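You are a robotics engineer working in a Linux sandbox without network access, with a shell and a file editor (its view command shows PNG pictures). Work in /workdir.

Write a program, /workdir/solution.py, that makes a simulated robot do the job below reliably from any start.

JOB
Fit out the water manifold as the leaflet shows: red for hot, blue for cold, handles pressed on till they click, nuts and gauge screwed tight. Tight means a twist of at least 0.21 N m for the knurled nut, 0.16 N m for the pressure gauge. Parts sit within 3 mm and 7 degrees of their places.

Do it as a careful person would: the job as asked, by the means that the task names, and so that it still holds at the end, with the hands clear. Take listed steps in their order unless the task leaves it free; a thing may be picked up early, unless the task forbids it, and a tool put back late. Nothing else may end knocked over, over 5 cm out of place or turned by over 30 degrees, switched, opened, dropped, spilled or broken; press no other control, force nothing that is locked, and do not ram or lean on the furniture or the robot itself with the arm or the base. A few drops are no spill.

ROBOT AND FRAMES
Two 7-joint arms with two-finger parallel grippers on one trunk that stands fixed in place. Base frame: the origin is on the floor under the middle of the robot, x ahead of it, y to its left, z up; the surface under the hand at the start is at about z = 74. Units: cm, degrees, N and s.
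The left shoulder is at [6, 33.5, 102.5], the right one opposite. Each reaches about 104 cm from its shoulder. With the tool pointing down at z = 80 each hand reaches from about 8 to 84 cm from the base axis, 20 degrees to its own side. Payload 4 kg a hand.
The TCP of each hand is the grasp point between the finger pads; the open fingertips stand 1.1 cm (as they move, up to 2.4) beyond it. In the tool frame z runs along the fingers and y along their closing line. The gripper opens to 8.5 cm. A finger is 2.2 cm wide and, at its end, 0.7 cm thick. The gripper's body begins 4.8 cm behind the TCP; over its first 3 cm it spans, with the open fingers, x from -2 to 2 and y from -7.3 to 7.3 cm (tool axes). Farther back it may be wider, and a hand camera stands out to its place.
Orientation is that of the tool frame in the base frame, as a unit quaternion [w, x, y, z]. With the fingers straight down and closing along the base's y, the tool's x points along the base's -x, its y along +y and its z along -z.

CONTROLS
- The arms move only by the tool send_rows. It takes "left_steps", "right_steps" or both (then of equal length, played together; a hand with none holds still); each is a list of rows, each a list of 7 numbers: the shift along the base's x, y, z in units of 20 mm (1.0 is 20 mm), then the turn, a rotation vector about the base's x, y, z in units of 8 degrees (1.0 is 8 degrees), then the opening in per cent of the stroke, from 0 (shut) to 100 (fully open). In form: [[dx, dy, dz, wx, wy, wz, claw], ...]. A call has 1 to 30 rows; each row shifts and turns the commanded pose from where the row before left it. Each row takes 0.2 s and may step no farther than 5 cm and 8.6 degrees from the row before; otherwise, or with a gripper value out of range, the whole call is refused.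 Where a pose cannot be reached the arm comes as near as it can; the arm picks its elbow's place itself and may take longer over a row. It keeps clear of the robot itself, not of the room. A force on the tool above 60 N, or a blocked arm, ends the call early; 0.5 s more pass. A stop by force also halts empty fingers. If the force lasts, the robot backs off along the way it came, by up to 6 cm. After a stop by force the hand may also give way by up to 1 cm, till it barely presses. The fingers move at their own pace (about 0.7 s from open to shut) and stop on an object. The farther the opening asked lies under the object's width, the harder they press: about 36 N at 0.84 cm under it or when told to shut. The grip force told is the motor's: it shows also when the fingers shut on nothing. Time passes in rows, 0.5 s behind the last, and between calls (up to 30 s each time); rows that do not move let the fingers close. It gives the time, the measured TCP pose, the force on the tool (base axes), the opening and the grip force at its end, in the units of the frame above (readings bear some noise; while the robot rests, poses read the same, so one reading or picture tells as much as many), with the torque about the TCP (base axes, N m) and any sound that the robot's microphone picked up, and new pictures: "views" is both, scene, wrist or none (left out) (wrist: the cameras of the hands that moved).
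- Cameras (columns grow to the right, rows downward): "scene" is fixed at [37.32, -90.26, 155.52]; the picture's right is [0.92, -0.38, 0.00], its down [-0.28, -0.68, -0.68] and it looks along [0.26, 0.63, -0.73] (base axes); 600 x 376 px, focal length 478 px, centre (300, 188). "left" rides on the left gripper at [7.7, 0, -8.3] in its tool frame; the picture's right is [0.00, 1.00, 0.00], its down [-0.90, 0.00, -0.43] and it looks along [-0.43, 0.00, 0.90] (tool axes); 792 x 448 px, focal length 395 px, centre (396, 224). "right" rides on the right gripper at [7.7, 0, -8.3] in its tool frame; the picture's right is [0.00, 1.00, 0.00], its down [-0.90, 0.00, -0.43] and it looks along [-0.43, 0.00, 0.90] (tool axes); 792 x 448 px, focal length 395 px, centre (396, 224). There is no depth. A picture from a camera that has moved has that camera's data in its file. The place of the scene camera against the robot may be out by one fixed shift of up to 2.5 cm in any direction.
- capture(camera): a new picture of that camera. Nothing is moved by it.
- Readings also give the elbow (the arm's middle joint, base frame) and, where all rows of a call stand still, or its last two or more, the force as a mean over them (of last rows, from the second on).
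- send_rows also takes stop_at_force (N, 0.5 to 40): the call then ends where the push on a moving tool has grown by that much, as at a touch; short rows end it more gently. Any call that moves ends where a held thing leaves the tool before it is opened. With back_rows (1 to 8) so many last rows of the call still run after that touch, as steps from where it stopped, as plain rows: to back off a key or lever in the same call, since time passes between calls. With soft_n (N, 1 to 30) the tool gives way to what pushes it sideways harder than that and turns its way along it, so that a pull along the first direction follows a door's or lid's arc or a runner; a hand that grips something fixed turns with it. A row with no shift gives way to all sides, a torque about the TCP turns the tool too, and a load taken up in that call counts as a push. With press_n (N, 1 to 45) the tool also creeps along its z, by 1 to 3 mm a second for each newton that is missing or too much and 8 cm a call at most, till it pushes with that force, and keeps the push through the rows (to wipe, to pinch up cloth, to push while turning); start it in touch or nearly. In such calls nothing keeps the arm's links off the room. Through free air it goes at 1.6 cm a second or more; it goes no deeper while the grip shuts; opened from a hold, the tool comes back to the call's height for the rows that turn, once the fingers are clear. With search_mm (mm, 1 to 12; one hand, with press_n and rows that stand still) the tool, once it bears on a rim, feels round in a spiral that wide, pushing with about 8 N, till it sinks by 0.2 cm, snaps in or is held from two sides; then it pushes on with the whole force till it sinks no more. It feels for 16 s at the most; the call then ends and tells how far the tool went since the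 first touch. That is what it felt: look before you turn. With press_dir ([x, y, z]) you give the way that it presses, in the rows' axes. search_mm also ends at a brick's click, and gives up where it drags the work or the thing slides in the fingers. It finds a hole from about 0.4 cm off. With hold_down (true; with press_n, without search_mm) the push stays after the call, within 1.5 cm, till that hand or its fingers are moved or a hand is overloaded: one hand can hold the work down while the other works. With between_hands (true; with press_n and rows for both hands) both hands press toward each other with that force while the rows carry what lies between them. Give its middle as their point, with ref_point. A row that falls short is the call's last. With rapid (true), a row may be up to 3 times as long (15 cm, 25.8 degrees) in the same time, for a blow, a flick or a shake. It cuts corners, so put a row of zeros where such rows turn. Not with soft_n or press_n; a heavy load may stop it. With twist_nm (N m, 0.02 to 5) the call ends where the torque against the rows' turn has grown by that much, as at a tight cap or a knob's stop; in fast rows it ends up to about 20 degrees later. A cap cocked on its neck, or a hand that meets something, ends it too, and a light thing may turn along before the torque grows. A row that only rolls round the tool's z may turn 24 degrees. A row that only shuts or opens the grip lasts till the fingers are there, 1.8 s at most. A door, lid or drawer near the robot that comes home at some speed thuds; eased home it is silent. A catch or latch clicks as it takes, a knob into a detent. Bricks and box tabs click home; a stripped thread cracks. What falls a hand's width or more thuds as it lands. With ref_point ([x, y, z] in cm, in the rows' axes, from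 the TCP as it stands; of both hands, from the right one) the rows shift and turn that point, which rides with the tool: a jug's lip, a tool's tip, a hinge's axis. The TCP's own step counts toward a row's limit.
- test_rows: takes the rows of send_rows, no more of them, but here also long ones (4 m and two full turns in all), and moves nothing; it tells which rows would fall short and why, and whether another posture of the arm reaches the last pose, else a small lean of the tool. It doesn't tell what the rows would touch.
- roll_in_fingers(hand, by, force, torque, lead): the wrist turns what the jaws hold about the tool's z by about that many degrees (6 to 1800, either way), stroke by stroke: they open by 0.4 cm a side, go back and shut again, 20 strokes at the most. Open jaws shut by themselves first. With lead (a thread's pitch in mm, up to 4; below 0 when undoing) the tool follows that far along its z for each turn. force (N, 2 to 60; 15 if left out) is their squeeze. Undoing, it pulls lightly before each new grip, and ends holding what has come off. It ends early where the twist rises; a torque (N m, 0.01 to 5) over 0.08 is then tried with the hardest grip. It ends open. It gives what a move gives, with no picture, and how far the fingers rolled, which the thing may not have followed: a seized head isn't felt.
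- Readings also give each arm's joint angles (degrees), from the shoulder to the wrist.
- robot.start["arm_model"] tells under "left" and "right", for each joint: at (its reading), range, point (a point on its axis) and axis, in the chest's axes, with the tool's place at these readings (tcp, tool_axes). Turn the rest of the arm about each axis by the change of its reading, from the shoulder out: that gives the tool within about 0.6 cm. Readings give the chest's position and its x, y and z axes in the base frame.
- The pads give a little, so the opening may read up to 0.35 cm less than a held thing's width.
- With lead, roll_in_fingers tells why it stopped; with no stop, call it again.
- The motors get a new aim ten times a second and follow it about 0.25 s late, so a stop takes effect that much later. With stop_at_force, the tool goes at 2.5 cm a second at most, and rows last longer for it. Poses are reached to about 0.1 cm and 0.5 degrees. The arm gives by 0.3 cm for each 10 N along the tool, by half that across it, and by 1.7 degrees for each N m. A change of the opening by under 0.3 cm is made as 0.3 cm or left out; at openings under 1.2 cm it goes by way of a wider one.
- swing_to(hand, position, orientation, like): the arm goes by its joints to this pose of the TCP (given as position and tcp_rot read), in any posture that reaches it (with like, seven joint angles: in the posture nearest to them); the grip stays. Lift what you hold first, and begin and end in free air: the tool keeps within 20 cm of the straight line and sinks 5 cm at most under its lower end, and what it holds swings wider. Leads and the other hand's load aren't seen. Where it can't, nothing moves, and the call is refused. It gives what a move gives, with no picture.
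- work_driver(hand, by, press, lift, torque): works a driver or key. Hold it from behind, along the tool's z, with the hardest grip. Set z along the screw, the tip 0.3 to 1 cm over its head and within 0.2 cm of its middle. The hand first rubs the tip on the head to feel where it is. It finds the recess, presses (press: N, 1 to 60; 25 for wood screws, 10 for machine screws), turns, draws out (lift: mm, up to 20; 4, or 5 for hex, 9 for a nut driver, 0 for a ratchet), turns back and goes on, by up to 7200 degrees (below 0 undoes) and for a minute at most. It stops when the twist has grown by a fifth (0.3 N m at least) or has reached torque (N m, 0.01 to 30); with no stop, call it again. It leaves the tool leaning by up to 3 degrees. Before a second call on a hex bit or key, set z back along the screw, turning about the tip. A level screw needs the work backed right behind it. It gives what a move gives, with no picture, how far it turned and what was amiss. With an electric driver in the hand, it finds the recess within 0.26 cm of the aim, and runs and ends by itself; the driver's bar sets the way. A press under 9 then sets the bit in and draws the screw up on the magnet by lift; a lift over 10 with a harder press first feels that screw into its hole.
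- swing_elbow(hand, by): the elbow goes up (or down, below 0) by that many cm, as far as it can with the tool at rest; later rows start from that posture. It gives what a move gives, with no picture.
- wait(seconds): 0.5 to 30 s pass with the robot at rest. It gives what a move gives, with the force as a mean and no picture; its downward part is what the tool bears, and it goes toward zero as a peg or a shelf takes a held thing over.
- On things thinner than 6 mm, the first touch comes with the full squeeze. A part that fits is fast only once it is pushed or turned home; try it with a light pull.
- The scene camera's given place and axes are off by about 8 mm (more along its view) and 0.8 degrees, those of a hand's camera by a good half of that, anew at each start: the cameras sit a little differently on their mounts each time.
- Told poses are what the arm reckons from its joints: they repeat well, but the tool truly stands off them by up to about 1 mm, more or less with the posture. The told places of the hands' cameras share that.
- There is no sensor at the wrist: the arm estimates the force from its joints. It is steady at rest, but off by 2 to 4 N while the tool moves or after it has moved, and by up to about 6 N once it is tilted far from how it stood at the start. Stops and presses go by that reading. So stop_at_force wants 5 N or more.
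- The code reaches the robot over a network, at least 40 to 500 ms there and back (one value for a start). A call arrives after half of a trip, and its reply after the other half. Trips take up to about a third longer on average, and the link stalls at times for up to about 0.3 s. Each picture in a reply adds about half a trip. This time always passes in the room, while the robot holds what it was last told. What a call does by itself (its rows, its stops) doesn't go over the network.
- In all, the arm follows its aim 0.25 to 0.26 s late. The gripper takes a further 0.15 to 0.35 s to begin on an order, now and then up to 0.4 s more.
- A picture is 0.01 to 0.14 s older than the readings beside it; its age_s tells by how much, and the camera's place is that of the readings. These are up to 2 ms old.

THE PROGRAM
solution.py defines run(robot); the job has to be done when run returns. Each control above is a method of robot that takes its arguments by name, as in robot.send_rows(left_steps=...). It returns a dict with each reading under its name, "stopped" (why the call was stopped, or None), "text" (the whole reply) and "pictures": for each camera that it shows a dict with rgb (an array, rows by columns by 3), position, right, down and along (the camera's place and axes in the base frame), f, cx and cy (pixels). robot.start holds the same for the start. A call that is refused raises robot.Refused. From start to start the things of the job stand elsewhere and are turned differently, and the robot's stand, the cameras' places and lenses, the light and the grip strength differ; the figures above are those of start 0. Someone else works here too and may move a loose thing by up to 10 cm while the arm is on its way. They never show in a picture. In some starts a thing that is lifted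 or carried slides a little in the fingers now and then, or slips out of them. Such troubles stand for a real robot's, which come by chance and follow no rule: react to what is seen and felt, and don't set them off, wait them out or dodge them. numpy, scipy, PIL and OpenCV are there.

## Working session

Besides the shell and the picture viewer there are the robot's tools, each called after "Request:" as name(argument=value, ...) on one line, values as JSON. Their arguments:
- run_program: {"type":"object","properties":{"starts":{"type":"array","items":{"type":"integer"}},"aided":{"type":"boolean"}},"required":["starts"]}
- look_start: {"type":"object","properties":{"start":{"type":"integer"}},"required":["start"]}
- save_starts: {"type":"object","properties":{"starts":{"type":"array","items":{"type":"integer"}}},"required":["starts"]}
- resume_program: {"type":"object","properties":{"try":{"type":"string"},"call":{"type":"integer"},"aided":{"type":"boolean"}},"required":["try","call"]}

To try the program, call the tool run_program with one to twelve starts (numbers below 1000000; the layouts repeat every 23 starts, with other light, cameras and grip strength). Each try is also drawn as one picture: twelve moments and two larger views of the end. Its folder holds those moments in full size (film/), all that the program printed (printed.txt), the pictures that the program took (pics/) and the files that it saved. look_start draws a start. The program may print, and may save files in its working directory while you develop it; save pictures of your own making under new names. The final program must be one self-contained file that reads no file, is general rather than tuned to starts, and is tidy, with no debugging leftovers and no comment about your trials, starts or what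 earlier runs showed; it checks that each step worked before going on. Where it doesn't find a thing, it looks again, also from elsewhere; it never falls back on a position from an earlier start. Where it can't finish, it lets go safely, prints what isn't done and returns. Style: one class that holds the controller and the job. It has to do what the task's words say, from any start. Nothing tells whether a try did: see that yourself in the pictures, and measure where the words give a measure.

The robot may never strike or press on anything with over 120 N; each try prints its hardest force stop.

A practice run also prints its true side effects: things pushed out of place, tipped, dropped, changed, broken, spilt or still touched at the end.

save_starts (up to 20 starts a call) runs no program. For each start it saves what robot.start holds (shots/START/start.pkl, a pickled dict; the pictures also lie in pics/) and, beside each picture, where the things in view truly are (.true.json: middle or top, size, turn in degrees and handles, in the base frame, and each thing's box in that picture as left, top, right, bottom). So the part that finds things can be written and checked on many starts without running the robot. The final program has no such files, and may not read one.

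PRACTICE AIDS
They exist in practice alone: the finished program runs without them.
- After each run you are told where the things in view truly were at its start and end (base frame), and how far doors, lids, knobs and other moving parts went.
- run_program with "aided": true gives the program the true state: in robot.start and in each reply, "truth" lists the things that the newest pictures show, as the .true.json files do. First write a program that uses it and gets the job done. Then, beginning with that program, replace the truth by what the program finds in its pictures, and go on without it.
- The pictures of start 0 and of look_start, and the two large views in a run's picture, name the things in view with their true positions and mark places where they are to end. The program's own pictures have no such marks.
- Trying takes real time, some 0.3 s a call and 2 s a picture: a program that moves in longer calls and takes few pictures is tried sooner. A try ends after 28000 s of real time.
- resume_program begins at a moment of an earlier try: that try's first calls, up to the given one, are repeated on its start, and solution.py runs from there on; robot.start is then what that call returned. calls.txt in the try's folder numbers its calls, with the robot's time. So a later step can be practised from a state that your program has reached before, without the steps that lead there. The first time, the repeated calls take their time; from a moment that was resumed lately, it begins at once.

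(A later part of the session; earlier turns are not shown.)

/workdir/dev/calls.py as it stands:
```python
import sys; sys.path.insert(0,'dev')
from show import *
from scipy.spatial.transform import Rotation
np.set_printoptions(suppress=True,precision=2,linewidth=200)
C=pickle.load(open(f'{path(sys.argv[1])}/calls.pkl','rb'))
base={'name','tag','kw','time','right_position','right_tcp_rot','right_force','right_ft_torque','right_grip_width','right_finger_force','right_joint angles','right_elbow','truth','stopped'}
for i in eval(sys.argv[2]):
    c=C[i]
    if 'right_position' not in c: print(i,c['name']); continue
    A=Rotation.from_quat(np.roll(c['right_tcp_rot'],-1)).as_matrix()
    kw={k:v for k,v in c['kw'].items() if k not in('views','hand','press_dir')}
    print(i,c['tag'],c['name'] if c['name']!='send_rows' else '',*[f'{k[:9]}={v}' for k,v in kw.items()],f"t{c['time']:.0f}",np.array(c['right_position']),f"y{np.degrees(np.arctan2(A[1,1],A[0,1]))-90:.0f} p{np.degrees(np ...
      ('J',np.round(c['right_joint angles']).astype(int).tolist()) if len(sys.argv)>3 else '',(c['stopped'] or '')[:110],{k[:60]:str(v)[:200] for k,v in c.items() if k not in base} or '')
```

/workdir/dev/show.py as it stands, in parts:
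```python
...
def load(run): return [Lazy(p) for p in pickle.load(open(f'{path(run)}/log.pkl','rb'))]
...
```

```bash
cd /workdir && python dev/calls.py 031_start344 "range(52,90)" | cut -c1-260; grep -n "" runs/031_start344/notes.txt | sed -n 6,24p | cut -c1-220; python - <<'E'
import pickle,numpy as np
C=pickle.load(open('runs/031_start344/calls.pkl','rb'))
for i in range(44,88):
    for t in C[i].get('truth') or []:
        if 'red valve' in t['name'] and t['centre'][1]>-44.5 and (t['centre'][1]>-40 or t['centre'][0]>65): print(i,C[i]['tag'],t['centre'],t['yaw'],t['tilt'],C[i]['right_position'])
E
```

```text
52 pick swing_elbow by=30 t147 [ 72.05 -44.74  79.88] y-120 p-57.6 w5.56 F [ 0. -2.  0.]   {'right hand out of reach, approached as far as the arm can': 'row 1'}
53 pick  right_ste=30 t154 [ 72.97 -43.29  80.2 ] y-196 p-9.3 w2.55 F [ 1. -0. -1.]   {"right joints allow a turn about the tool's z of": '[200.0, -210.0]'}
54 pick  right_ste=8 t156 [ 73.07 -42.97  80.1 ] y-210 p-0.3 w2.55 F [ 1. -2. -1.]   {'right_mean force': '[0.63, -1.46, -0.67]', "right joints allow a turn about the tool's z of": '[170.0, -200.0]'}
55 pick  right_ste=1 t157 [ 73.09 -42.97  80.07] y-211 p0.3 w2.55 F [ 0. -0. -1.]   {"right joints allow a turn about the tool's z of": '[170.0, -200.0]'}
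56 pick  right_ste=4 stop_at_f=10 t158 [ 72.99 -42.9   78.05] y-210 p-0.1 w2.55 F [-0. -1. -0.]   {"right joints allow a turn about the tool's z of": '[170.0, -200.0]'}
57 pick  right_ste=3 t160 [ 73.13 -42.98  77.83] y-210 p-0.1 w2.55 F [-0.  0.  0.]   {'right_mean force': '[-0.22, 0.3, 0.09]', "right joints allow a turn about the tool's z of": '[170.0, -200.0]'}
58 pick  right_ste=3 t161 [ 72.97 -42.93  77.8 ] y-210 p-0.2 w2.55 F [ 1. -1. -1.]   {'right_mean force': '[1.16, -0.88, -1.42]', "right joints allow a turn about the tool's z of": '[180.0, -200.0]'}
59 pick  right_ste=3 t162 [ 73.02 -42.93  77.78] y-210 p0.3 w2.55 F [ 0. -1. -1.]   {'right_mean force': '[0.26, -1.2, -0.6]', "right joints allow a turn about the tool's z of": '[170.0, -200.0]'}
60 pick  right_ste=1 t163 [ 73.01 -42.92  77.8 ] y-210 p0.3 w1.01 F [ 0. -1. -0.]   {'right_mean force': '[0.12, -1.27, -0.52]', "right joints allow a turn about the tool's z of": '[170.0, -200.0]'}
61 put_on  right_ste=1 t164 [ 72.98 -43.    78.96] y-210 p0.1 w1.01 F [ 1. -1. -1.]   {"right joints allow a turn about the tool's z of": '[170.0, -200.0]'}
62 put_on swing_elbow by=30 t166 [ 73.04 -42.94  78.92] y-210 p0.3 w1.01 F [ 0. -1. -1.]   {'right hand out of reach, approached as far as the arm can': 'row 1'}
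63 put_on  right_ste=14 t169 [63.22 -7.66 85.82] y-180 p0.1 w1.01 F [ 0. -2.  0.]   {'right_mean force': '[0.27, -1.21, -0.16]', "right joints allow a turn about the tool's z of": '[180.0, -220.0]'}
64 put_on  right_ste=3 t170 [63.21 -7.82 85.42] y-180 p-0.0 w1.01 F [ 1. -0. -0.]   {'right_mean force': '[0.75, -0.17, -0.53]', "right joints allow a turn about the tool's z of": '[180.0, -220.0]'}
65 put_on  right_ste=3 t171 [63.17 -7.65 85.33] y-180 p-0.0 w1.01 F [ 1. -1. -1.]   {'right_mean force': '[0.57, -0.59, -1.04]', "right joints allow a turn about the tool's z of": '[180.0, -220.0]'}
66 put_on  right_ste=3 t173 [63.21 -7.76 85.32] y-180 p0.2 w1.01 F [ 1. -2. -1.]   {'right_mean force': '[0.91, -1.44, -0.94]', "right joints allow a turn about the tool's z of": '[180.0, -220.0]'}
67 put_on  right_ste=7 stop_at_f=7 t174 [63.24 -7.67 84.93] y-180 p-0.0 w1.01 F [ 2. -0.  0.]  stopped in row 5 (right hand): the force on the tool changed by as much as was asked; the commanded pose now l {"right joints allow a turn about the tool's z of": '[
68 press  right_ste=6 press_n=35 search_mm=4 t192 [63.05 -7.87 84.4 ] y-180 p-1.3 w1.01 F [6. 8. 7.]   {'right_mean force': '[0.15, -0.61, 6.7]', "right joints allow a turn about the tool's z of": '[180.0, -220.0]', 'the right tool went since the first touch':
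69 press  right_ste=4 press_n=4 t193 [63.05 -7.87 84.4 ] y-180 p-1.1 w1.01 F [7. 8. 3.]   {'right_mean force': '[6.7, 7.88, 4.63]', "right joints allow a turn about the tool's z of": '[180.0, -220.0]'}
70 press  right_ste=6 press_n=45 search_mm=4 t210 [63.22 -7.74 84.36] y-179 p1.2 w1.01 F [ 1. 10.  6.]   {'right_mean force': '[1.01, -0.03, 6.68]', "right joints allow a turn about the tool's z of": '[180.0, -220.0]', 'the right tool went since the first touc
71 press  right_ste=4 press_n=4 t211 [63.22 -7.74 84.36] y-180 p1.2 w1.01 F [ 2. 10.  4.]   {'right_mean force': '[1.78, 10.28, 4.23]', "right joints allow a turn about the tool's z of": '[180.0, -220.0]'}
72 press  right_ste=6 press_n=45 search_mm=4 t228 [63.31 -7.41 84.31] y-179 p2.1 w1.01 F [1. 0. 6.]   {'right_mean force': '[-0.3, 1.03, 6.58]', "right joints allow a turn about the tool's z of": '[170.0, -220.0]', 'the right tool went since the first touch': 
73 press  right_ste=4 press_n=4 t229 [63.31 -7.41 84.33] y-179 p2.2 w1.01 F [2. 0. 4.]   {'right_mean force': '[1.83, 0.42, 4.56]', "right joints allow a turn about the tool's z of": '[170.0, -220.0]'}
74 put_on  right_ste=1 t231 [63.22 -7.62 84.96] y-179 p2.6 w1.01 F [ 2. -0.  1.]   {"right joints allow a turn about the tool's z of": '[180.0, -220.0]'}
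75 put_on  right_ste=3 t233 [63.13 -7.75 85.37] y-180 p0.2 w1.01 F [ 1. -1. -2.]   {'right_mean force': '[1.2, -0.46, -1.85]', "right joints allow a turn about the tool's z of": '[180.0, -220.0]'}
76 put_on  right_ste=3 t234 [63.26 -7.65 85.26] y-180 p0.2 w1.01 F [-0. -2. -1.]   {'right_mean force': '[-0.02, -2.21, -0.83]', "right joints allow a turn about the tool's z of": '[180.0, -220.0]'}
77 put_on  right_ste=3 t235 [63.2  -7.69 85.39] y-180 p0.0 w1.01 F [-0. -1. -2.]   {'right_mean force': '[-0.17, -1.16, -1.72]', "right joints allow a turn about the tool's z of": '[180.0, -220.0]'}
78 put_on  right_ste=7 stop_at_f=7 t237 [63.18 -7.72 84.33] y-180 p-0.2 w1.01 F [-0. -0.  0.]  stopped in row 7 (right hand): the force on the tool changed by as much as was asked; the commanded pose now l {"right joints allow a turn about the tool's z of": '[
79 press  right_ste=6 press_n=35 search_mm=4 t254 [63.05 -7.88 84.31] y-180 p-1.1 w1.01 F [7. 7. 7.]   {'right_mean force': '[-0.28, -0.69, 6.72]', "right joints allow a turn about the tool's z of": '[180.0, -220.0]', 'the right tool went since the first touch
80 press  right_ste=4 press_n=4 t255 [63.05 -7.89 84.31] y-180 p-1.1 w1.01 F [7. 8. 4.]   {'right_mean force': '[7.19, 7.69, 4.63]', "right joints allow a turn about the tool's z of": '[180.0, -220.0]'}
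81 press  right_ste=6 press_n=45 search_mm=4 t272 [63.28 -7.76 84.27] y-182 p1.7 w1.01 F [-4. 11.  7.]   {'right_mean force': '[1.02, -0.23, 6.83]', "right joints allow a turn about the tool's z of": '[170.0, -220.0]', 'the right tool went since the first touc
82 press  right_ste=4 press_n=4 t274 [63.28 -7.77 84.28] y-182 p1.7 w1.01 F [-3. 12.  4.]   {'right_mean force': '[-3.14, 11.78, 4.42]', "right joints allow a turn about the tool's z of": '[170.0, -220.0]'}
83 press  right_ste=6 press_n=45 search_mm=4 t281 [63.1  -7.44 84.07] y-184 p-2.3 w1.05 F [-1. -2.  1.]  stopped in row 6 (right hand): it sank and bears again, or is held from two sides; the commanded pose is now t {'right_mean force': '[-0.8, 4.22, 9.49]', "
84 press  right_ste=4 press_n=4 t282 [63.09 -7.44 84.07] y-184 p-2.5 w1.05 F [-3. -3.  4.]   {'right_mean force': '[-2.46, -2.91, 3.31]', "right joints allow a turn about the tool's z of": '[170.0, -230.0]'}
85 install  right_ste=1 t284 [63.09 -7.44 84.07] y-184 p-2.4 w1.71 F [ 1. -1. -1.]   {'right_mean force': '[1.36, -1.47, -0.72]', "right joints allow a turn about the tool's z of": '[170.0, -230.0]'}
86 in_place  right_ste=2 t285 [63.18 -7.45 87.56] y-184 p-2.4 w1.71 F [ 0. -1. -2.]   {"right joints allow a turn about the tool's z of": '[170.0, -230.0]'}
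87 in_place  right_ste=3 t286 [63.21 -7.73 89.78] y-184 p-0.1 w1.71 F [-0. -2. -2.]   {'right_mean force': '[0.03, -1.56, -1.75]', "right joints allow a turn about the tool's z of": '[170.0, -220.0]'}
88 pick  right_ste=15 t291 [ 87.03 -44.17  88.91] y-139 p-49.9 w5.53 F [ 0. -0.  2.]   {'right_mean force': '[0.08, -0.17, 1.22]', "right joints allow a turn about the tool's z of": '[260.0, -110.0]'}
89 pick  right_ste=1 t292 [ 87.18 -44.23  88.92] y-139 p-49.9 w5.53 F [0. 0. 1.]   {"right joints allow a turn about the tool's z of": '[260.0, -110.0]'}
6:[38 t106 v33] next_plan (handle[63.23 -7.72 81.3 ] l0) => <stand handle[ 61.7  -43.73  74.79] l103 s0.86 hold[76. 45.] sk0 -> [ 72.  -44.7  76.3][240. -58.]> | tcp [ 61.9  -25.97  91.29] w 8.5
7:[45 t125 v34] pick  => True | tcp [ 61.4  -45.13  76.52] w 4.41
8:[51 t143 v34] set_down  => None | tcp [ 72.07 -44.74  76.15] w 5.56
9:[51 t143 v34] next_plan (handle[63.23 -7.72 81.3 ] l0) => <fit handle[ 73.06 -43.03  75.26] l1 s0.86 hold[150.   0.] sk0 -> [63.2 -7.7 83.8][180.   0.]> | tcp [ 72.07 -44.74  76.15] w 5.56
10:[61 t163 v35] pick  => True | tcp [ 73.01 -42.92  77.8 ] w 1.01
11:[70 t193 v35] press (35) => None | tcp [63.05 -7.87 84.4 ] w 1.01
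12:[72 t211 v35] press (45) => None | tcp [63.22 -7.74 84.36] w 1.01
13:[74 t229 v35] press (45) => None | tcp [63.31 -7.41 84.33] w 1.01
14:[81 t255 v35] press (35) => None | tcp [63.05 -7.89 84.31] w 1.01
15:[83 t274 v35] press (45) => None | tcp [63.28 -7.77 84.28] w 1.01
16:[85 t282 v35] press (45) => None | tcp [63.09 -7.44 84.07] w 1.05
17:[85 t282 v35] put_on  => True | tcp [63.09 -7.44 84.07] w 1.05
18:[88 t286 v36] in_place (handle[63.23 -7.72 81.3 ] l0) => True | tcp [63.21 -7.73 89.78] w 1.71
19:[88 t286 v36] finish (handle[63.23 -7.72 81.3 ] l0) => True | tcp [63.21 -7.73 89.78] w 1.71
20:[88 t286 v36] install (handle[63.23 -7.72 81.3 ] l0) => True | tcp [63.21 -7.73 89.78] w 1.71
21:[88 t286 v36] next_plan (handle[ 63.23 -14.32  81.3 ] l0) => <lay handle[ 88.07 -43.77  74.79] l103 s0.73 hold[221. -50.] sk30 -> [ 65.5 -46.9  76.4][260. -50.]> | tcp [63.21 -7.73 89.78] w 1.71
22:[93 t300 v37] pick  => True | tcp [ 87.19 -44.29  76.59] w 2.52
23:[99 t308 v37] set_down  => None | tcp [ 65.59 -46.95  76.61] w 3.67
24:[105 t325 v40] look_around ([ 66.07 -46.    74.8 ]) => (nut[ 80.45 -23.35  75.58] l90 s0.35,ferrule[ 65.07 -44.03  74.5 ] l0 s0.30,gauge[ 84.44 -53.    76.3 ] l180 s0.16,none) | tcp [ 64.82 -41.48  93.59] w 8.5
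47 set_down [73.0, -42.7, 76.5] -120.0 1 [71.96, -44.5, 77.51]
48 set_down [73.1, -42.9, 75.9] -120.0 1 [72.04, -44.65, 76.83]
49 set_down [73.1, -43.0, 75.3] -120.0 1 [72.07, -44.74, 76.25]
50 set_down [73.1, -43.0, 75.2] -120.0 0 [72.07, -44.74, 76.15]
51 pick [73.1, -43.0, 75.2] -120.0 0 [72.05, -44.78, 79.86]
52 pick [73.1, -43.0, 75.2] -120.0 0 [72.05, -44.74, 79.88]
53 pick [73.1, -43.0, 75.2] -120.0 0 [72.97, -43.29, 80.2]
54 pick [73.1, -43.0, 75.2] -120.0 0 [73.07, -42.97, 80.1]
55 pick [73.1, -43.0, 75.2] -120.0 0 [73.09, -42.97, 80.07]
56 pick [73.1, -43.0, 75.2] -120.0 0 [72.99, -42.9, 78.05]
57 pick [73.1, -43.0, 75.2] -120.0 0 [73.13, -42.98, 77.83]
58 pick [73.1, -43.0, 75.2] -120.0 0 [72.97, -42.93, 77.8]
59 pick [73.1, -43.0, 75.2] -120.0 0 [73.02, -42.93, 77.78]
60 pick [73.1, -43.0, 75.3] -121.0 0 [73.01, -42.92, 77.8]
61 put_on [73.1, -43.0, 76.4] -121.0 0 [72.98, -43.0, 78.96]
62 put_on [73.2, -43.0, 76.4] -121.0 0 [73.04, -42.94, 78.92]
63 put_on [63.3, -7.6, 82.8] -90.0 1 [63.22, -7.66, 85.82]
64 put_on [63.3, -7.8, 82.4] -90.0 1 [63.21, -7.82, 85.42]
65 put_on [63.3, -7.6, 82.3] -90.0 1 [63.17, -7.65, 85.33]
66 put_on [63.3, -7.7, 82.3] -90.0 1 [63.21, -7.76, 85.32]
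67 put_on [63.3, -7.7, 81.9] -90.0 1 [63.24, -7.67, 84.93]
68 press [63.2, -7.8, 81.4] -90.0 2 [63.05, -7.87, 84.4]
69 press [63.2, -7.8, 81.4] -90.0 2 [63.05, -7.87, 84.4]
70 press [63.3, -7.8, 81.4] -90.0 0 [63.22, -7.74, 84.36]
71 press [63.3, -7.8, 81.4] -90.0 0 [63.22, -7.74, 84.36]
72 press [63.3, -7.6, 81.4] -89.0 5 [63.31, -7.41, 84.31]
73 press [63.3, -7.6, 81.4] -89.0 5 [63.31, -7.41, 84.33]
74 put_on [63.2, -7.6, 82.0] -89.0 2 [63.22, -7.62, 84.96]
75 put_on [63.2, -7.7, 82.4] -90.0 0 [63.13, -7.75, 85.37]
76 put_on [63.4, -7.6, 82.4] -90.0 0 [63.26, -7.65, 85.26]
77 put_on [63.3, -7.7, 82.5] -90.0 1 [63.2, -7.69, 85.39]
78 put_on [63.3, -7.7, 81.4] -90.0 0 [63.18, -7.72, 84.33]
79 press [63.2, -7.8, 81.4] -90.0 3 [63.05, -7.88, 84.31]
80 press [63.2, -7.8, 81.4] -90.0 3 [63.05, -7.89, 84.31]
81 press [63.3, -7.7, 81.4] -92.0 1 [63.28, -7.76, 84.27]
82 press [63.3, -7.7, 81.4] -92.0 1 [63.28, -7.77, 84.28]
83 press [63.3, -7.7, 81.3] -94.0 1 [63.1, -7.44, 84.07]
84 press [63.3, -7.7, 81.3] -94.0 1 [63.09, -7.44, 84.07]
85 install [63.3, -7.7, 81.3] -94.0 0 [63.09, -7.44, 84.07]
86 in_place [63.3, -7.7, 81.3] -94.0 0 [63.18, -7.45, 87.56]
87 in_place [63.3, -7.7, 81.3] -94.0 0 [63.21, -7.73, 89.78]
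```

```bash
cd /workdir && cat > tmp/h1.py <<'E'
import pickle,numpy as np,glob,collections
rows=[]
for d in sorted(glob.glob('runs/0[23]*_start*')):
    try: C=pickle.load(open(d+'/calls.pkl','rb'))
    except Exception: continue
    i=0
    while i<len(C):
        if C[i]['tag']=='put_on':
            j=i
            while j<len(C) and C[j]['tag'] in('put_on','press'): j+=1
            seg=C[i:j]
            pr=[c for c in seg if c['kw'].get('press_n',0)>=35]
            if pr:
                first=next(k for k,c in enumerate(seg) if c is pr[0])
                sn=[k for k,c in enumerate(pr) if 'snap' in str(c.get('heard',''))]
                anys=any('snap' in str(c.get('heard','')) for c in seg)
                T=[t for t in seg[-1].get('truth') or [] if 'handle' in t['name'] and np.linalg.norm(np.subtract(t['centre'][:2],seg[-1]['right_position'][:2]))<1.5]
                rows.append((d[5:],i,len(pr),sum('search_mm' in c['kw'] for c in pr),anys,round(seg[first-1]['right_position'][2],2),round(seg[-1]['right_position'][2],2),T and (T[0]['centre'][2],T[0]['yaw'],T[0]['tilt'])))
            i=j
        else: i+=1
print(len(rows),collections.Counter((r[2],r[3],r[4]) for r in rows))
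for r in rows:
    if r[2]>1 or r[3] or not r[4] or (r[7] and abs(abs(r[7][1])-90)>1): print(r)
print(np.percentile([r[5] for r in rows],[0,5,25,50,75,95,100]),np.percentile([r[6] for r in rows],[0,5,25,50,75,95,100]))
E
python tmp/h1.py
```

```text
722 Counter({(1, 0, True): 366, (1, 1, True): 292, (2, 1, True): 62, (2, 2, True): 1, (6, 6, True): 1})
('022_start230', 35, 2, 1, True, 84.49, 83.8, (81.3, -90.0, 0))
('022_start230', 81, 1, 1, True, 84.58, 83.84, (81.3, 90.0, 0))
('022_start231', 96, 1, 1, True, 84.53, 83.92, (81.3, 90.0, 0))
('022_start231', 138, 1, 1, True, 84.45, 83.82, (81.3, -90.0, 1))
('022_start233', 88, 1, 1, True, 84.52, 83.85, (81.3, 90.0, 0))
('022_start236', 37, 2, 1, True, 84.48, 83.82, (81.3, 90.0, 0))
('022_start236', 71, 1, 1, True, 84.43, 83.81, (81.3, 90.0, 0))
('022_start236', 121, 1, 1, True, 84.57, 83.81, (81.3, 90.0, 0))
('022_start237', 51, 1, 1, True, 84.44, 83.8, (81.3, -90.0, 0))
('022_start237', 187, 1, 1, True, 84.48, 83.8, (81.3, -90.0, 0))
('022_start239', 141, 1, 1, True, 84.52, 83.82, (81.3, -90.0, 0))
('022_start240', 99, 1, 1, True, 84.49, 83.84, (81.3, -90.0, 0))
('022_start240', 133, 1, 1, True, 84.47, 83.8, (81.3, 90.0, 0))
('022_start240', 178, 1, 1, True, 84.5, 83.82, (81.3, -90.0, 0))
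('022_start241', 96, 2, 1, True, 84.43, 83.78, (81.3, 90.0, 0))
('022_start241', 143, 2, 1, True, 84.52, 83.79, (81.3, -90.0, 0))
('022_start241', 193, 1, 1, True, 84.5, 83.8, (81.3, -90.0, 0))
('022_start243', 49, 2, 1, True, 84.47, 83.84, (81.3, -91.0, 0))
('022_start243', 140, 2, 1, True, 84.47, 83.77, (81.3, -90.0, 0))
('022_start248', 52, 2, 1, True, 84.42, 83.8, (81.3, -90.0, 0))
('022_start248', 105, 2, 1, True, 84.42, 83.76, (81.3, 90.0, 1))
('023_start244', 87, 2, 1, True, 84.7, 84.03, (81.3, -90.0, 0))
('023_start245', 114, 2, 2, True, 85.66, 79.93, (77.4, -90.0, 10))
('023_start245', 220, 1, 1, True, 84.56, 83.82, (81.3, -90.0, 1))
('023_start245', 281, 1, 1, True, 84.46, 83.83, (81.3, 90.0, 2))
('023_start246', 99, 1, 1, True, 84.41, 83.74, (81.3, 90.0, 0))
('023_start247', 37, 1, 1, True, 84.56, 83.82, (81.3, -90.0, 0))
('023_start247', 83, 1, 1, True, 84.48, 83.78, (81.3, -90.0, 0))
('023_start247', 268, 1, 1, True, 84.54, 83.83, (81.3, -90.0, 0))
('023_start249', 79, 2, 1, True, 84.44, 83.75, (81.3, 90.0, 0))
('023_start249', 203, 1, 1, True, 84.51, 83.85, (81.3, 89.0, 0))
('023_start250', 54, 1, 1, True, 84.46, 83.83, (81.3, -90.0, 0))
('023_start250', 102, 1, 1, True, 84.42, 83.82, (81.3, 90.0, 1))
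('023_start252', 282, 1, 1, True, 84.63, 83.87, [])
('023_start252', 328, 1, 1, True, 84.45, 83.77, [])
('023_start257', 222, 1, 1, True, 84.48, 83.82, (81.3, 90.0, 0))
('023_start261', 221, 1, 1, True, 84.4, 83.78, (81.3, -90.0, 1))
('023_start266', 35, 2, 1, True, 84.57, 83.8, (81.3, -90.0, 0))
('023_start266', 99, 1, 1, True, 84.47, 83.77, (81.3, -90.0, 0))
('024_start288', 89, 2, 1, True, 84.5, 83.78, (81.3, -90.0, 0))
('024_start288', 114, 1, 1, True, 84.47, 83.76, (81.3, -90.0, 0))
('024_start288', 135, 1, 1, True, 84.44, 83.79, (81.3, -90.0, 0))
('024_start288', 158, 2, 1, True, 84.42, 83.74, (81.3, -90.0, 0))
('024_start288', 179, 1, 1, True, 84.39, 83.76, (81.3, -90.0, 1))
('024_start288', 199, 1, 1, True, 84.55, 83.9, (81.3, -90.0, 0))
('024_start288', 281, 2, 1, True, 84.45, 83.78, (81.3, -90.0, 0))
('024_start288', 348, 2, 1, True, 84.46, 83.76, (81.3, -90.0, 0))
('024_start288', 473, 1, 1, True, 84.41, 83.77, (81.3, 90.0, 0))
('024_start288', 536, 1, 1, True, 84.5, 83.79, (81.3, 90.0, 0))
('024_start288', 557, 1, 1, True, 84.47, 83.79, (81.3, 90.0, 0))
('024_start288', 580, 1, 1, True, 84.5, 83.77, (81.3, 90.0, 0))
('024_start288', 602, 1, 1, True, 84.5, 83.76, (81.3, 90.0, 0))
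('024_start288', 621, 1, 1, True, 84.43, 83.81, (81.3, 90.0, 0))
('024_start288', 2484, 1, 1, True, 84.47, 83.8, (81.3, 90.0, 0))
('024_start288', 2507, 1, 1, True, 84.5, 83.78, (81.3, 90.0, 0))
('024_start288', 2527, 1, 1, True, 84.41, 83.78, (81.3, 90.0, 0))
('024_start288', 2590, 1, 1, True, 84.46, 83.82, (81.3, 90.0, 0))
('024_start288', 2636, 1, 1, True, 84.47, 83.82, (81.3, 90.0, 0))
('024_start288', 2747, 1, 1, True, 84.49, 83.82, (81.3, 90.0, 0))
('024_start288', 2768, 1, 1, True, 84.46, 83.78, (81.3, 90.0, 0))
('024_start288', 2791, 1, 1, True, 84.44, 83.78, (81.3, 90.0, 0))
('024_start288', 2881, 1, 1, True, 84.46, 83.8, (81.3, 90.0, 0))
('024_start288', 2904, 1, 1, True, 84.47, 83.79, (81.3, 90.0, 0))
('024_start288', 2927, 1, 1, True, 84.41, 83.8, (81.3, 90.0, 0))
('024_start288', 2970, 1, 1, True, 84.44, 83.78, (81.3, 90.0, 0))
('024_start288', 2993, 1, 1, True, 84.53, 83.82, (81.3, 90.0, 0))
('024_start290', 121, 1, 1, True, 84.47, 83.82, (81.3, -90.0, 0))
('024_start290', 142, 1, 1, True, 84.5, 83.82, (81.3, -90.0, 0))
('024_start290', 163, 1, 1, True, 84.5, 83.81, (81.3, -90.0, 0))
('024_start290', 186, 1, 1, True, 84.46, 83.81, (81.3, -90.0, 0))
('024_start290', 207, 1, 1, True, 84.46, 83.82, (81.3, -90.0, 0))
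('024_start290', 250, 1, 1, True, 84.44, 83.83, (81.3, -90.0, 0))
('024_start290', 293, 1, 1, True, 84.41, 83.82, (81.3, -90.0, 0))
('024_start290', 313, 1, 1, True, 84.47, 83.81, (81.3, -90.0, 0))
('024_start290', 335, 1, 1, True, 84.49, 83.83, (81.3, -90.0, 0))
('024_start290', 355, 1, 1, True, 84.46, 83.83, (81.3, -90.0, 0))
('024_start290', 376, 1, 1, True, 84.51, 83.85, (81.3, -90.0, 0))
('024_start290', 398, 1, 1, True, 84.44, 83.82, (81.3, -90.0, 0))
('024_start290', 528, 1, 1, True, 84.49, 83.81, (81.3, -90.0, 0))
('024_start290', 739, 1, 1, True, 84.51, 83.82, (81.3, -90.0, 0))
('024_start290', 780, 1, 1, True, 84.49, 83.84, (81.3, -90.0, 1))
('024_start290', 943, 2, 1, True, 84.48, 83.82, (81.3, -90.0, 1))
('024_start290', 988, 2, 1, True, 84.48, 83.8, (81.3, -90.0, 1))
('024_start290', 1081, 2, 1, True, 84.44, 83.8, (81.3, -90.0, 1))
('024_start290', 1148, 2, 1, True, 84.44, 83.79, (81.3, -90.0, 1))
('024_start290', 1213, 1, 1, True, 84.53, 83.83, (81.3, -90.0, 0))
('024_start290', 1273, 1, 1, True, 84.49, 83.82, (81.3, -90.0, 0))
('024_start290', 2524, 1, 1, True, 84.45, 83.79, (81.3, -90.0, 0))
('024_start290', 2633, 1, 1, True, 84.49, 83.81, (81.3, -90.0, 0))
('024_start290', 2653, 1, 1, True, 84.49, 83.81, (81.3, -90.0, 0))
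('024_start290', 2696, 1, 1, True, 84.43, 83.83, (81.3, -90.0, 0))
('024_start290', 2716, 1, 1, True, 84.5, 83.83, (81.3, -90.0, 0))
('024_start290', 2739, 1, 1, True, 84.44, 83.8, (81.3, -90.0, 0))
('024_start290', 2805, 1, 1, True, 84.47, 83.82, (81.3, -90.0, 0))
('024_start290', 2920, 1, 1, True, 84.48, 83.83, (81.3, -90.0, 0))
('024_start290', 3011, 2, 1, True, 84.53, 83.83, (81.3, -90.0, 1))
('024_start290', 3034, 1, 1, True, 84.44, 83.83, (81.3, -90.0, 0))
('024_start291', 78, 1, 1, True, 84.47, 83.81, (81.3, 90.0, 0))
('024_start291', 232, 1, 1, True, 84.65, 83.88, (81.3, 90.0, 0))
('024_start291', 252, 1, 1, True, 84.47, 83.84, (81.3, 90.0, 0))
('024_start291', 275, 1, 1, True, 84.43, 83.82, (81.3, 90.0, 0))
('024_start291', 320, 1, 1, True, 84.48, 83.79, (81.3, 90.0, 0))
('024_start291', 455, 2, 1, True, 84.43, 83.77, (81.3, -90.0, 0))
('024_start291', 479, 2, 1, True, 84.48, 83.8, (81.3, -90.0, 0))
('024_start291', 523, 2, 1, True, 84.53, 83.78, (81.3, -90.0, 0))
('024_start291', 546, 1, 1, True, 84.46, 83.8, (81.3, -90.0, 1))
('024_start291', 609, 1, 1, True, 84.44, 83.8, (81.3, -90.0, 1))
('024_start291', 690, 1, 1, True, 84.47, 83.84, (81.3, -90.0, 0))
('024_start291', 754, 1, 1, True, 84.48, 83.78, (81.3, -90.0, 0))
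('024_start291', 775, 1, 1, True, 84.51, 83.86, (81.3, -90.0, 0))
('024_start291', 837, 1, 1, True, 84.46, 83.79, (81.3, -90.0, 0))
('024_start291', 877, 1, 1, True, 84.49, 83.81, (81.3, -90.0, 0))
('024_start291', 898, 1, 1, True, 84.52, 83.85, (81.3, -90.0, 0))
('024_start291', 979, 1, 1, True, 84.42, 83.78, (81.3, -90.0, 0))
('024_start291', 1018, 1, 1, True, 84.48, 83.85, (81.3, -90.0, 1))
('024_start291', 1041, 1, 1, True, 84.41, 83.78, (81.3, -90.0, 0))
('024_start291', 1131, 1, 1, True, 84.47, 83.8, (81.3, 90.0, 0))
('024_start291', 1175, 1, 1, True, 84.52, 83.88, (81.3, 90.0, 0))
('024_start291', 1241, 1, 1, True, 84.48, 83.8, (81.3, 90.0, 0))
('024_start291', 1283, 1, 1, True, 84.53, 83.88, (81.3, 90.0, 1))
('024_start291', 2489, 2, 1, True, 84.48, 83.8, (81.3, -90.0, 0))
('024_start291', 2554, 1, 1, True, 84.43, 83.8, (81.3, -90.0, 1))
('024_start291', 2665, 1, 1, True, 84.48, 83.79, (81.3, -90.0, 1))
('024_start291', 2774, 2, 1, True, 84.42, 83.78, (81.3, -90.0, 0))
('024_start291', 2797, 1, 1, True, 84.51, 83.81, (81.3, -90.0, 0))
('024_start291', 2816, 1, 1, True, 84.48, 83.79, (81.3, -90.0, 0))
('024_start291', 2837, 2, 1, True, 84.45, 83.8, (81.3, -90.0, 0))
('024_start291', 2905, 2, 1, True, 84.52, 83.78, (81.3, -90.0, 0))
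('024_start291', 2950, 2, 1, True, 84.54, 83.8, (81.3, -90.0, 0))
('024_start291', 2971, 2, 1, True, 84.47, 83.82, (81.3, -90.0, 0))
('024_start291', 3018, 2, 1, True, 84.47, 83.79, (81.3, -90.0, 0))
('024_start291', 3062, 2, 1, True, 84.45, 83.79, (81.3, -90.0, 0))
('024_start291', 3110, 1, 1, True, 84.44, 83.8, (81.3, -90.0, 1))
('024_start291', 3131, 1, 1, True, 84.41, 83.79, (81.3, -90.0, 2))
('024_start291', 3256, 1, 1, True, 84.44, 83.79, (81.3, 90.0, 0))
('024_start291', 3298, 1, 1, True, 84.55, 83.83, (81.3, 90.0, 0))
('024_start291', 3320, 1, 1, True, 84.52, 83.83, (81.3, 90.0, 0))
('024_start291', 3408, 1, 1, True, 84.52, 83.89, (81.3, 90.0, 0))
('024_start291', 3451, 1, 1, True, 84.44, 83.82, (81.3, 90.0, 1))
('024_start291', 3472, 1, 1, True, 84.39, 83.8, (81.3, 90.0, 1))
('024_start291', 3494, 1, 1, True, 84.51, 83.88, (81.3, 90.0, 0))
('024_start291', 3577, 1, 1, True, 84.54, 83.82, (81.3, 90.0, 0))
('024_start291', 3618, 1, 1, True, 84.52, 83.78, (81.3, 90.0, 0))
('024_start291', 3640, 2, 1, True, 84.48, 83.79, (81.3, 90.0, 1))
('024_start291', 3705, 1, 1, True, 84.44, 83.79, (81.3, 90.0, 0))
('024_start292', 198, 1, 1, True, 84.43, 83.75, (81.3, -90.0, 0))
('024_start292', 218, 1, 1, True, 84.38, 83.74, (81.3, -90.0, 0))
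('024_start292', 239, 1, 1, True, 84.4, 83.76, (81.3, -90.0, 0))
('024_start292', 261, 1, 1, True, 84.46, 83.74, (81.3, -90.0, 0))
('024_start292', 348, 1, 1, True, 84.48, 83.73, (81.3, -90.0, 0))
('024_start292', 370, 1, 1, True, 84.56, 83.8, (81.3, -90.0, 0))
('024_start292', 413, 1, 1, True, 84.58, 83.81, (81.3, -90.0, 0))
('024_start292', 436, 1, 1, True, 84.45, 83.81, (81.3, -90.0, 0))
('024_start292', 458, 1, 1, True, 84.45, 83.74, (81.3, -90.0, 0))
('024_start292', 480, 1, 1, True, 84.37, 83.74, (81.3, -90.0, 0))
('024_start292', 501, 1, 1, True, 84.5, 83.82, (81.3, -90.0, 0))
('024_start292', 521, 1, 1, True, 84.49, 83.79, (81.3, -90.0, 0))
('024_start292', 543, 1, 1, True, 84.41, 83.74, (81.3, -90.0, 0))
('024_start292', 604, 1, 1, True, 84.41, 83.74, (81.3, -90.0, 0))
('024_start292', 652, 1, 1, True, 84.42, 83.78, (81.3, -90.0, 0))
('024_start292', 699, 1, 1, True, 84.53, 83.78, (81.3, -90.0, 0))
('024_start292', 723, 1, 1, True, 84.38, 83.74, (81.3, -90.0, 1))
('024_start292', 767, 1, 1, True, 84.5, 83.78, (81.3, -90.0, 1))
('024_start292', 809, 1, 1, True, 84.5, 83.8, (81.3, -90.0, 0))
('024_start292', 916, 1, 1, True, 84.49, 83.78, (81.3, -90.0, 0))
('024_start292', 958, 1, 1, True, 84.43, 83.81, (81.3, -90.0, 0))
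('024_start292', 979, 1, 1, True, 84.47, 83.8, (81.3, -90.0, 0))
('024_start292', 998, 1, 1, True, 84.39, 83.74, (81.3, -90.0, 0))
('024_start292', 1133, 1, 1, True, 84.47, 83.8, (81.3, -90.0, 0))
('024_start292', 1154, 1, 1, True, 84.46, 83.77, (81.3, -90.0, 0))
('024_start292', 1174, 1, 1, True, 84.48, 83.78, (81.3, -90.0, 1))
('024_start292', 1195, 1, 1, True, 84.51, 83.83, (81.3, -90.0, 0))
('024_start292', 2433, 1, 1, True, 84.4, 83.78, (81.3, -90.0, 0))
('024_start292', 2501, 1, 1, True, 84.46, 83.73, (81.3, -90.0, 0))
('024_start292', 2522, 1, 1, True, 84.43, 83.79, (81.3, -90.0, 0))
('024_start292', 2654, 1, 1, True, 84.49, 83.83, (81.3, -90.0, 0))
('024_start292', 2739, 1, 1, True, 84.37, 83.73, (81.3, -90.0, 0))
('024_start292', 2760, 1, 1, True, 84.47, 83.86, (81.3, -90.0, 0))
('024_start292', 2875, 1, 1, True, 84.45, 83.81, (81.3, -90.0, 0))
('024_start292', 2918, 1, 1, True, 84.51, 83.78, (81.3, -90.0, 0))
('024_start292', 2938, 1, 1, True, 84.48, 83.78, (81.3, -90.0, 0))
('024_start292', 2961, 1, 1, True, 84.61, 83.98, (81.3, -90.0, 0))
('024_start292', 3000, 1, 1, True, 84.47, 83.8, (81.3, -90.0, 0))
('024_start292', 3067, 1, 1, True, 84.37, 83.74, (81.3, -90.0, 0))
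('024_start292', 3087, 1, 1, True, 84.36, 83.74, (81.3, -90.0, 0))
('024_start292', 3107, 1, 1, True, 84.46, 83.78, (81.3, -90.0, 0))
('024_start292', 3130, 1, 1, True, 84.38, 83.76, (81.3, -90.0, 0))
('024_start292', 3149, 1, 1, True, 84.44, 83.8, (81.3, -90.0, 0))
('024_start292', 3256, 1, 1, True, 84.39, 83.76, (81.3, -90.0, 0))
('024_start292', 3276, 1, 1, True, 84.48, 83.81, (81.3, -90.0, 0))
('024_start292', 3299, 1, 1, True, 84.47, 83.83, (81.3, -90.0, 0))
('024_start292', 3321, 1, 1, True, 84.42, 83.74, (81.3, -90.0, 0))
('024_start292', 3345, 1, 1, True, 84.42, 83.74, (81.3, -90.0, 0))
('024_start292', 3368, 1, 1, True, 84.38, 83.72, (81.3, -90.0, 0))
('024_start292', 3387, 1, 1, True, 84.44, 83.77, (81.3, -90.0, 0))
('024_start292', 3408, 1, 1, True, 84.43, 83.81, (81.3, -90.0, 0))
('024_start292', 3430, 1, 1, True, 84.48, 83.76, (81.3, -90.0, 0))
('024_start292', 3453, 1, 1, True, 84.53, 83.86, (81.3, -90.0, 0))
('024_start292', 3473, 1, 1, True, 84.48, 83.78, (81.3, -90.0, 0))
('024_start293', 54, 2, 1, True, 84.54, 83.84, (81.3, -90.0, 0))
('024_start293', 99, 2, 1, True, 84.39, 83.75, (81.3, -91.0, 0))
('024_start293', 189, 2, 1, True, 84.39, 83.75, (81.3, -90.0, 0))
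('024_start293', 362, 2, 1, True, 84.5, 83.81, (81.3, 90.0, 0))
('024_start293', 383, 1, 1, True, 84.43, 83.79, (81.3, 90.0, 0))
('024_start293', 407, 2, 1, True, 84.42, 83.74, (81.3, 90.0, 1))
('024_start293', 433, 2, 1, True, 84.45, 83.78, (81.3, 91.0, 1))
('024_start293', 456, 1, 1, True, 84.45, 83.79, (81.3, 90.0, 0))
('024_start293', 479, 2, 1, True, 84.43, 83.78, (81.3, 90.0, 1))
('024_start293', 503, 2, 1, True, 84.49, 83.81, (81.3, 90.0, 0))
('024_start293', 528, 1, 1, True, 84.46, 83.79, (81.3, 90.0, 0))
('024_start293', 552, 2, 1, True, 84.44, 83.77, (81.3, 90.0, 0))
('024_start293', 646, 1, 1, True, 84.48, 83.78, (81.3, 90.0, 1))
('024_start293', 751, 1, 1, True, 84.45, 83.78, [])
('024_start293', 773, 1, 1, True, 84.49, 83.87, [])
('024_start293', 795, 1, 1, True, 84.45, 83.81, [])
('024_start293', 878, 1, 1, True, 84.41, 83.77, [])
('024_start293', 899, 1, 1, True, 84.59, 83.91, [])
('024_start293', 1046, 1, 1, True, 84.57, 83.84, [])
('024_start293', 1088, 1, 1, True, 84.52, 83.82, [])
('024_start293', 1153, 1, 1, True, 84.55, 83.87, [])
('024_start293', 2654, 1, 1, True, 84.46, 83.79, [])
('024_start293', 2734, 2, 1, True, 84.42, 83.81, [])
('024_start293', 2774, 1, 1, True, 84.46, 83.75, [])
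('024_start293', 2830, 2, 1, True, 84.45, 83.77, [])
('024_start293', 2872, 2, 1, True, 84.47, 83.79, [])
('024_start293', 2918, 2, 1, True, 84.47, 83.78, [])
('024_start293', 2965, 1, 1, True, 84.45, 83.8, [])
('024_start293', 3010, 1, 1, True, 84.44, 83.76, [])
('024_start293', 3034, 1, 1, True, 84.51, 83.83, [])
('024_start293', 3078, 1, 1, True, 84.56, 83.76, [])
('024_start293', 3099, 2, 1, True, 84.47, 83.76, [])
('024_start293', 3122, 1, 1, True, 84.48, 83.78, [])
('024_start293', 3145, 2, 1, True, 84.47, 83.82, [])
('024_start293', 3170, 1, 1, True, 84.43, 83.77, [])
('024_start293', 3194, 1, 1, True, 84.49, 83.82, [])
('024_start293', 3296, 2, 1, True, 84.47, 83.84, [])
('024_start293', 3385, 1, 1, True, 84.57, 83.87, [])
('024_start293', 3531, 1, 1, True, 84.41, 83.79, [])
('024_start293', 3595, 1, 1, True, 84.44, 83.81, [])
('024_start293', 3617, 1, 1, True, 84.46, 83.82, [])
('024_start293', 3682, 1, 1, True, 84.51, 83.79, [])
('024_start293', 3726, 1, 1, True, 84.47, 83.83, [])
('024_start293', 3792, 1, 1, True, 84.43, 83.8, [])
('024_start293', 3815, 1, 1, True, 84.53, 83.89, [])
('024_start295', 67, 1, 1, True, 84.55, 83.82, (81.3, 90.0, 0))
('024_start295', 157, 1, 1, True, 84.56, 83.83, (81.3, -90.0, 0))
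('024_start295', 179, 1, 1, True, 84.56, 83.82, (81.3, -90.0, 0))
('024_start295', 201, 1, 1, True, 84.49, 83.84, (81.3, -90.0, 0))
('024_start295', 223, 1, 1, True, 84.6, 83.85, (81.3, -90.0, 0))
('024_start295', 268, 1, 1, True, 84.56, 83.83, (81.3, -90.0, 0))
('024_start295', 290, 1, 1, True, 84.59, 83.85, (81.3, -90.0, 0))
('024_start295', 311, 1, 1, True, 84.48, 83.85, (81.3, -90.0, 0))
('024_start295', 396, 1, 1, True, 84.49, 83.85, (81.3, -90.0, 0))
('024_start295', 418, 1, 1, True, 84.53, 83.8, (81.3, -90.0, 0))
('024_start295', 442, 1, 1, True, 84.59, 83.82, (81.3, -90.0, 0))
('024_start295', 461, 1, 1, True, 84.65, 83.82, (81.3, -90.0, 0))
('024_start295', 482, 1, 1, True, 84.51, 83.83, (81.3, -90.0, 0))
('024_start295', 504, 1, 1, True, 84.44, 83.8, (81.3, -90.0, 0))
('024_start295', 524, 1, 1, True, 84.48, 83.83, (81.3, -90.0, 0))
('024_start295', 545, 1, 1, True, 84.48, 83.82, (81.3, -90.0, 0))
('024_start295', 567, 1, 1, True, 84.44, 83.81, (81.3, -90.0, 0))
('024_start295', 588, 1, 1, True, 84.45, 83.82, (81.3, -90.0, 0))
('024_start295', 608, 1, 1, True, 84.53, 83.81, (81.3, -90.0, 0))
('024_start295', 631, 1, 1, True, 84.52, 83.82, (81.3, -90.0, 0))
('024_start295', 1091, 1, 1, True, 84.5, 83.81, (81.3, -90.0, 0))
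('024_start295', 1113, 2, 1, True, 84.44, 83.78, (81.3, -91.0, 1))
('024_start295', 2446, 1, 1, True, 84.63, 83.82, (81.3, -90.0, 0))
('024_start295', 2489, 1, 1, True, 84.57, 83.83, (81.3, -90.0, 0))
('024_start295', 2511, 1, 1, True, 84.54, 83.84, (81.3, -90.0, 0))
('024_start295', 2534, 1, 1, True, 84.6, 83.83, (81.3, -90.0, 0))
('024_start295', 2575, 1, 1, True, 84.55, 83.83, (81.3, -90.0, 0))
('024_start295', 2598, 1, 1, True, 84.58, 83.85, (81.3, -90.0, 0))
('024_start295', 2619, 1, 1, True, 84.52, 83.82, (81.3, -90.0, 0))
('024_start295', 2643, 1, 1, True, 84.58, 83.83, (81.3, -90.0, 0))
('024_start295', 2665, 1, 1, True, 84.47, 83.81, (81.3, -90.0, 0))
('024_start295', 2689, 1, 1, True, 84.49, 83.82, (81.3, -90.0, 0))
('024_start295', 2732, 1, 1, True, 84.48, 83.82, (81.3, -90.0, 0))
('024_start295', 2754, 1, 1, True, 84.53, 83.82, (81.3, -90.0, 0))
('024_start295', 2776, 1, 1, True, 84.58, 83.84, (81.3, -90.0, 0))
('024_start295', 2800, 1, 1, True, 84.49, 83.82, (81.3, -90.0, 0))
('024_start295', 2823, 1, 1, True, 84.45, 83.83, (81.3, -90.0, 0))
('024_start295', 2843, 1, 1, True, 84.55, 83.83, (81.3, -90.0, 0))
('024_start295', 2885, 1, 1, True, 84.51, 83.83, (81.3, -90.0, 0))
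('024_start295', 2908, 1, 1, True, 84.56, 83.8, (81.3, -90.0, 0))
('024_start295', 2952, 1, 1, True, 84.48, 83.83, (81.3, -90.0, 0))
('024_start295', 2974, 1, 1, True, 84.47, 83.82, (81.3, -90.0, 0))
('024_start295', 2996, 1, 1, True, 84.5, 83.81, (81.3, -90.0, 0))
('024_start295', 3016, 1, 1, True, 84.47, 83.83, (81.3, -90.0, 0))
('024_start295', 3038, 1, 1, True, 84.5, 83.82, (81.3, -90.0, 0))
('024_start295', 3062, 1, 1, True, 84.49, 83.82, (81.3, -90.0, 0))
('024_start295', 3085, 1, 1, True, 84.55, 83.82, (81.3, -90.0, 0))
('024_start295', 3213, 1, 1, True, 84.45, 83.83, (81.3, -90.0, 0))
('024_start295', 3234, 1, 1, True, 84.44, 83.82, (81.3, -90.0, 0))
('024_start295', 3299, 1, 1, True, 84.45, 83.83, (81.3, -91.0, 0))
('024_start295', 3362, 1, 1, True, 84.49, 83.83, (81.3, -90.0, 0))
('024_start295', 3423, 1, 1, True, 84.48, 83.81, (81.3, -90.0, 0))
('024_start295', 3509, 1, 1, True, 84.41, 83.81, (81.3, -90.0, 0))
('024_start295', 3552, 1, 1, True, 84.42, 83.79, (81.3, -90.0, 0))
('024_start295', 3575, 1, 1, True, 84.51, 83.82, (81.3, -90.0, 0))
('024_start295', 3620, 1, 1, True, 84.45, 83.8, (81.3, -90.0, 0))
('024_start295', 3664, 1, 1, True, 84.52, 83.79, (81.3, -90.0, 0))
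('024_start295', 3708, 1, 1, True, 84.52, 83.82, (81.3, -90.0, 0))
('024_start295', 3729, 1, 1, True, 84.47, 83.82, (81.3, -90.0, 0))
('024_start295', 3751, 1, 1, True, 84.51, 83.82, (81.3, -90.0, 0))
('024_start295', 3774, 1, 1, True, 84.44, 83.82, (81.3, -90.0, 0))
('024_start295', 3796, 1, 1, True, 84.54, 83.81, (81.3, -90.0, 0))
('025_start290', 83, 2, 1, True, 84.46, 83.81, (81.3, -90.0, 1))
('025_start292', 77, 1, 1, True, 84.4, 83.79, (81.3, -90.0, 0))
('025_start292', 211, 1, 1, True, 84.37, 84.19, (81.3, 90.0, 0))
('026_start303', 50, 2, 1, True, 84.4, 83.76, (81.3, -91.0, 0))
('026_start303', 135, 2, 1, True, 84.4, 83.76, (81.3, 90.0, 1))
('026_start307', 84, 1, 1, True, 84.48, 83.79, (81.3, 90.0, 0))
('026_start307', 163, 2, 1, True, 84.45, 83.77, (81.3, 90.0, 0))
('026_start311', 38, 2, 1, True, 84.41, 83.78, (81.3, -90.0, 1))
('026_start311', 120, 1, 1, True, 84.44, 83.81, (81.3, -90.0, 0))
('026_start311', 166, 1, 1, True, 84.47, 83.8, (81.3, -90.0, 0))
('026_start312', 122, 1, 1, True, 84.48, 83.74, (81.3, -90.0, 0))
('026_start312', 169, 1, 1, True, 84.47, 83.81, (81.3, -90.0, 0))
('026_start313', 131, 1, 1, True, 84.46, 83.82, (81.3, -90.0, 0))
('026_start313', 183, 1, 1, True, 84.43, 83.81, (81.3, 90.0, 0))
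('026_start314', 120, 1, 1, True, 84.49, 83.85, (81.3, -90.0, 0))
('026_start315', 62, 1, 1, True, 84.49, 83.8, (81.3, -90.0, 0))
('026_start315', 108, 1, 1, True, 84.43, 83.81, (81.3, -90.0, 0))
('026_start315', 150, 1, 1, True, 84.45, 83.77, (81.3, -90.0, 0))
('026_start315', 195, 2, 1, True, 84.58, 83.82, (81.3, -90.0, 0))
('026_start316', 36, 1, 1, True, 84.38, 83.78, (81.3, -90.0, 1))
('026_start316', 111, 2, 1, True, 84.51, 83.85, (81.3, -90.0, 1))
('026_start316', 158, 1, 1, True, 84.45, 83.79, (81.3, 90.0, 0))
('026_start318', 36, 1, 1, True, 84.44, 83.78, (81.3, 90.0, 0))
('026_start318', 162, 1, 1, True, 84.47, 83.81, (81.3, 90.0, 0))
('026_start319', 95, 1, 1, True, 84.49, 83.86, (81.3, 90.0, 0))
('026_start320', 153, 1, 1, True, 84.53, 83.83, (81.3, -90.0, 0))
('026_start321', 239, 2, 1, True, 84.5, 83.79, (81.3, -90.0, 1))
('028_start330', 69, 1, 1, True, 84.44, 83.8, (81.3, 90.0, 0))
('028_start332', 51, 2, 1, True, 84.46, 83.8, (81.3, -91.0, 0))
('028_start332', 133, 1, 1, True, 84.45, 83.79, (81.3, 90.0, 1))
('028_start332', 181, 1, 1, True, 84.45, 83.8, (81.3, -90.0, 0))
('028_start333', 137, 2, 1, True, 84.44, 83.76, (81.3, -90.0, 1))
('028_start334', 70, 2, 1, True, 84.46, 83.76, (81.3, 90.0, 0))
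('028_start334', 165, 1, 1, True, 84.53, 83.81, (81.3, -90.0, 0))
('029_start336', 40, 1, 1, True, 84.47, 83.79, (81.3, -90.0, 0))
('029_start336', 120, 1, 1, True, 84.48, 83.79, (81.3, -90.0, 0))
('029_start336', 176, 1, 1, True, 84.47, 83.79, (81.3, 90.0, 0))
('029_start338', 60, 1, 1, True, 84.52, 83.82, (81.3, -90.0, 0))
('029_start338', 149, 1, 1, True, 84.48, 83.8, (81.3, -90.0, 1))
('030_start339', 176, 2, 1, True, 84.5, 83.83, (81.3, 90.0, 0))
('030_start340', 114, 1, 1, True, 84.7, 84.02, (81.3, -90.0, 0))
('030_start340', 181, 1, 1, True, 84.45, 83.79, (81.3, -90.0, 1))
('030_start341', 113, 1, 1, True, 84.49, 83.78, (81.3, -90.0, 0))
('030_start341', 226, 1, 1, True, 84.45, 83.83, (81.3, -90.0, 0))
('030_start342', 49, 1, 1, True, 84.48, 83.79, (81.3, 90.0, 0))
('030_start342', 95, 1, 1, True, 84.46, 83.8, (81.3, 90.0, 0))
('030_start342', 130, 1, 1, True, 84.54, 83.81, (81.3, -90.0, 0))
('031_start343', 178, 2, 1, True, 84.38, 83.74, (81.3, -90.0, 1))
('031_start344', 61, 6, 6, True, 84.93, 84.07, (81.3, -94.0, 1))
('031_start344', 129, 1, 1, True, 84.41, 83.75, (81.3, -90.0, 0))
[83.84  83.9   83.94  84.065 84.47  84.55  85.66 ] [79.93 83.75 83.79 83.81 83.83 83.88 84.19]
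```

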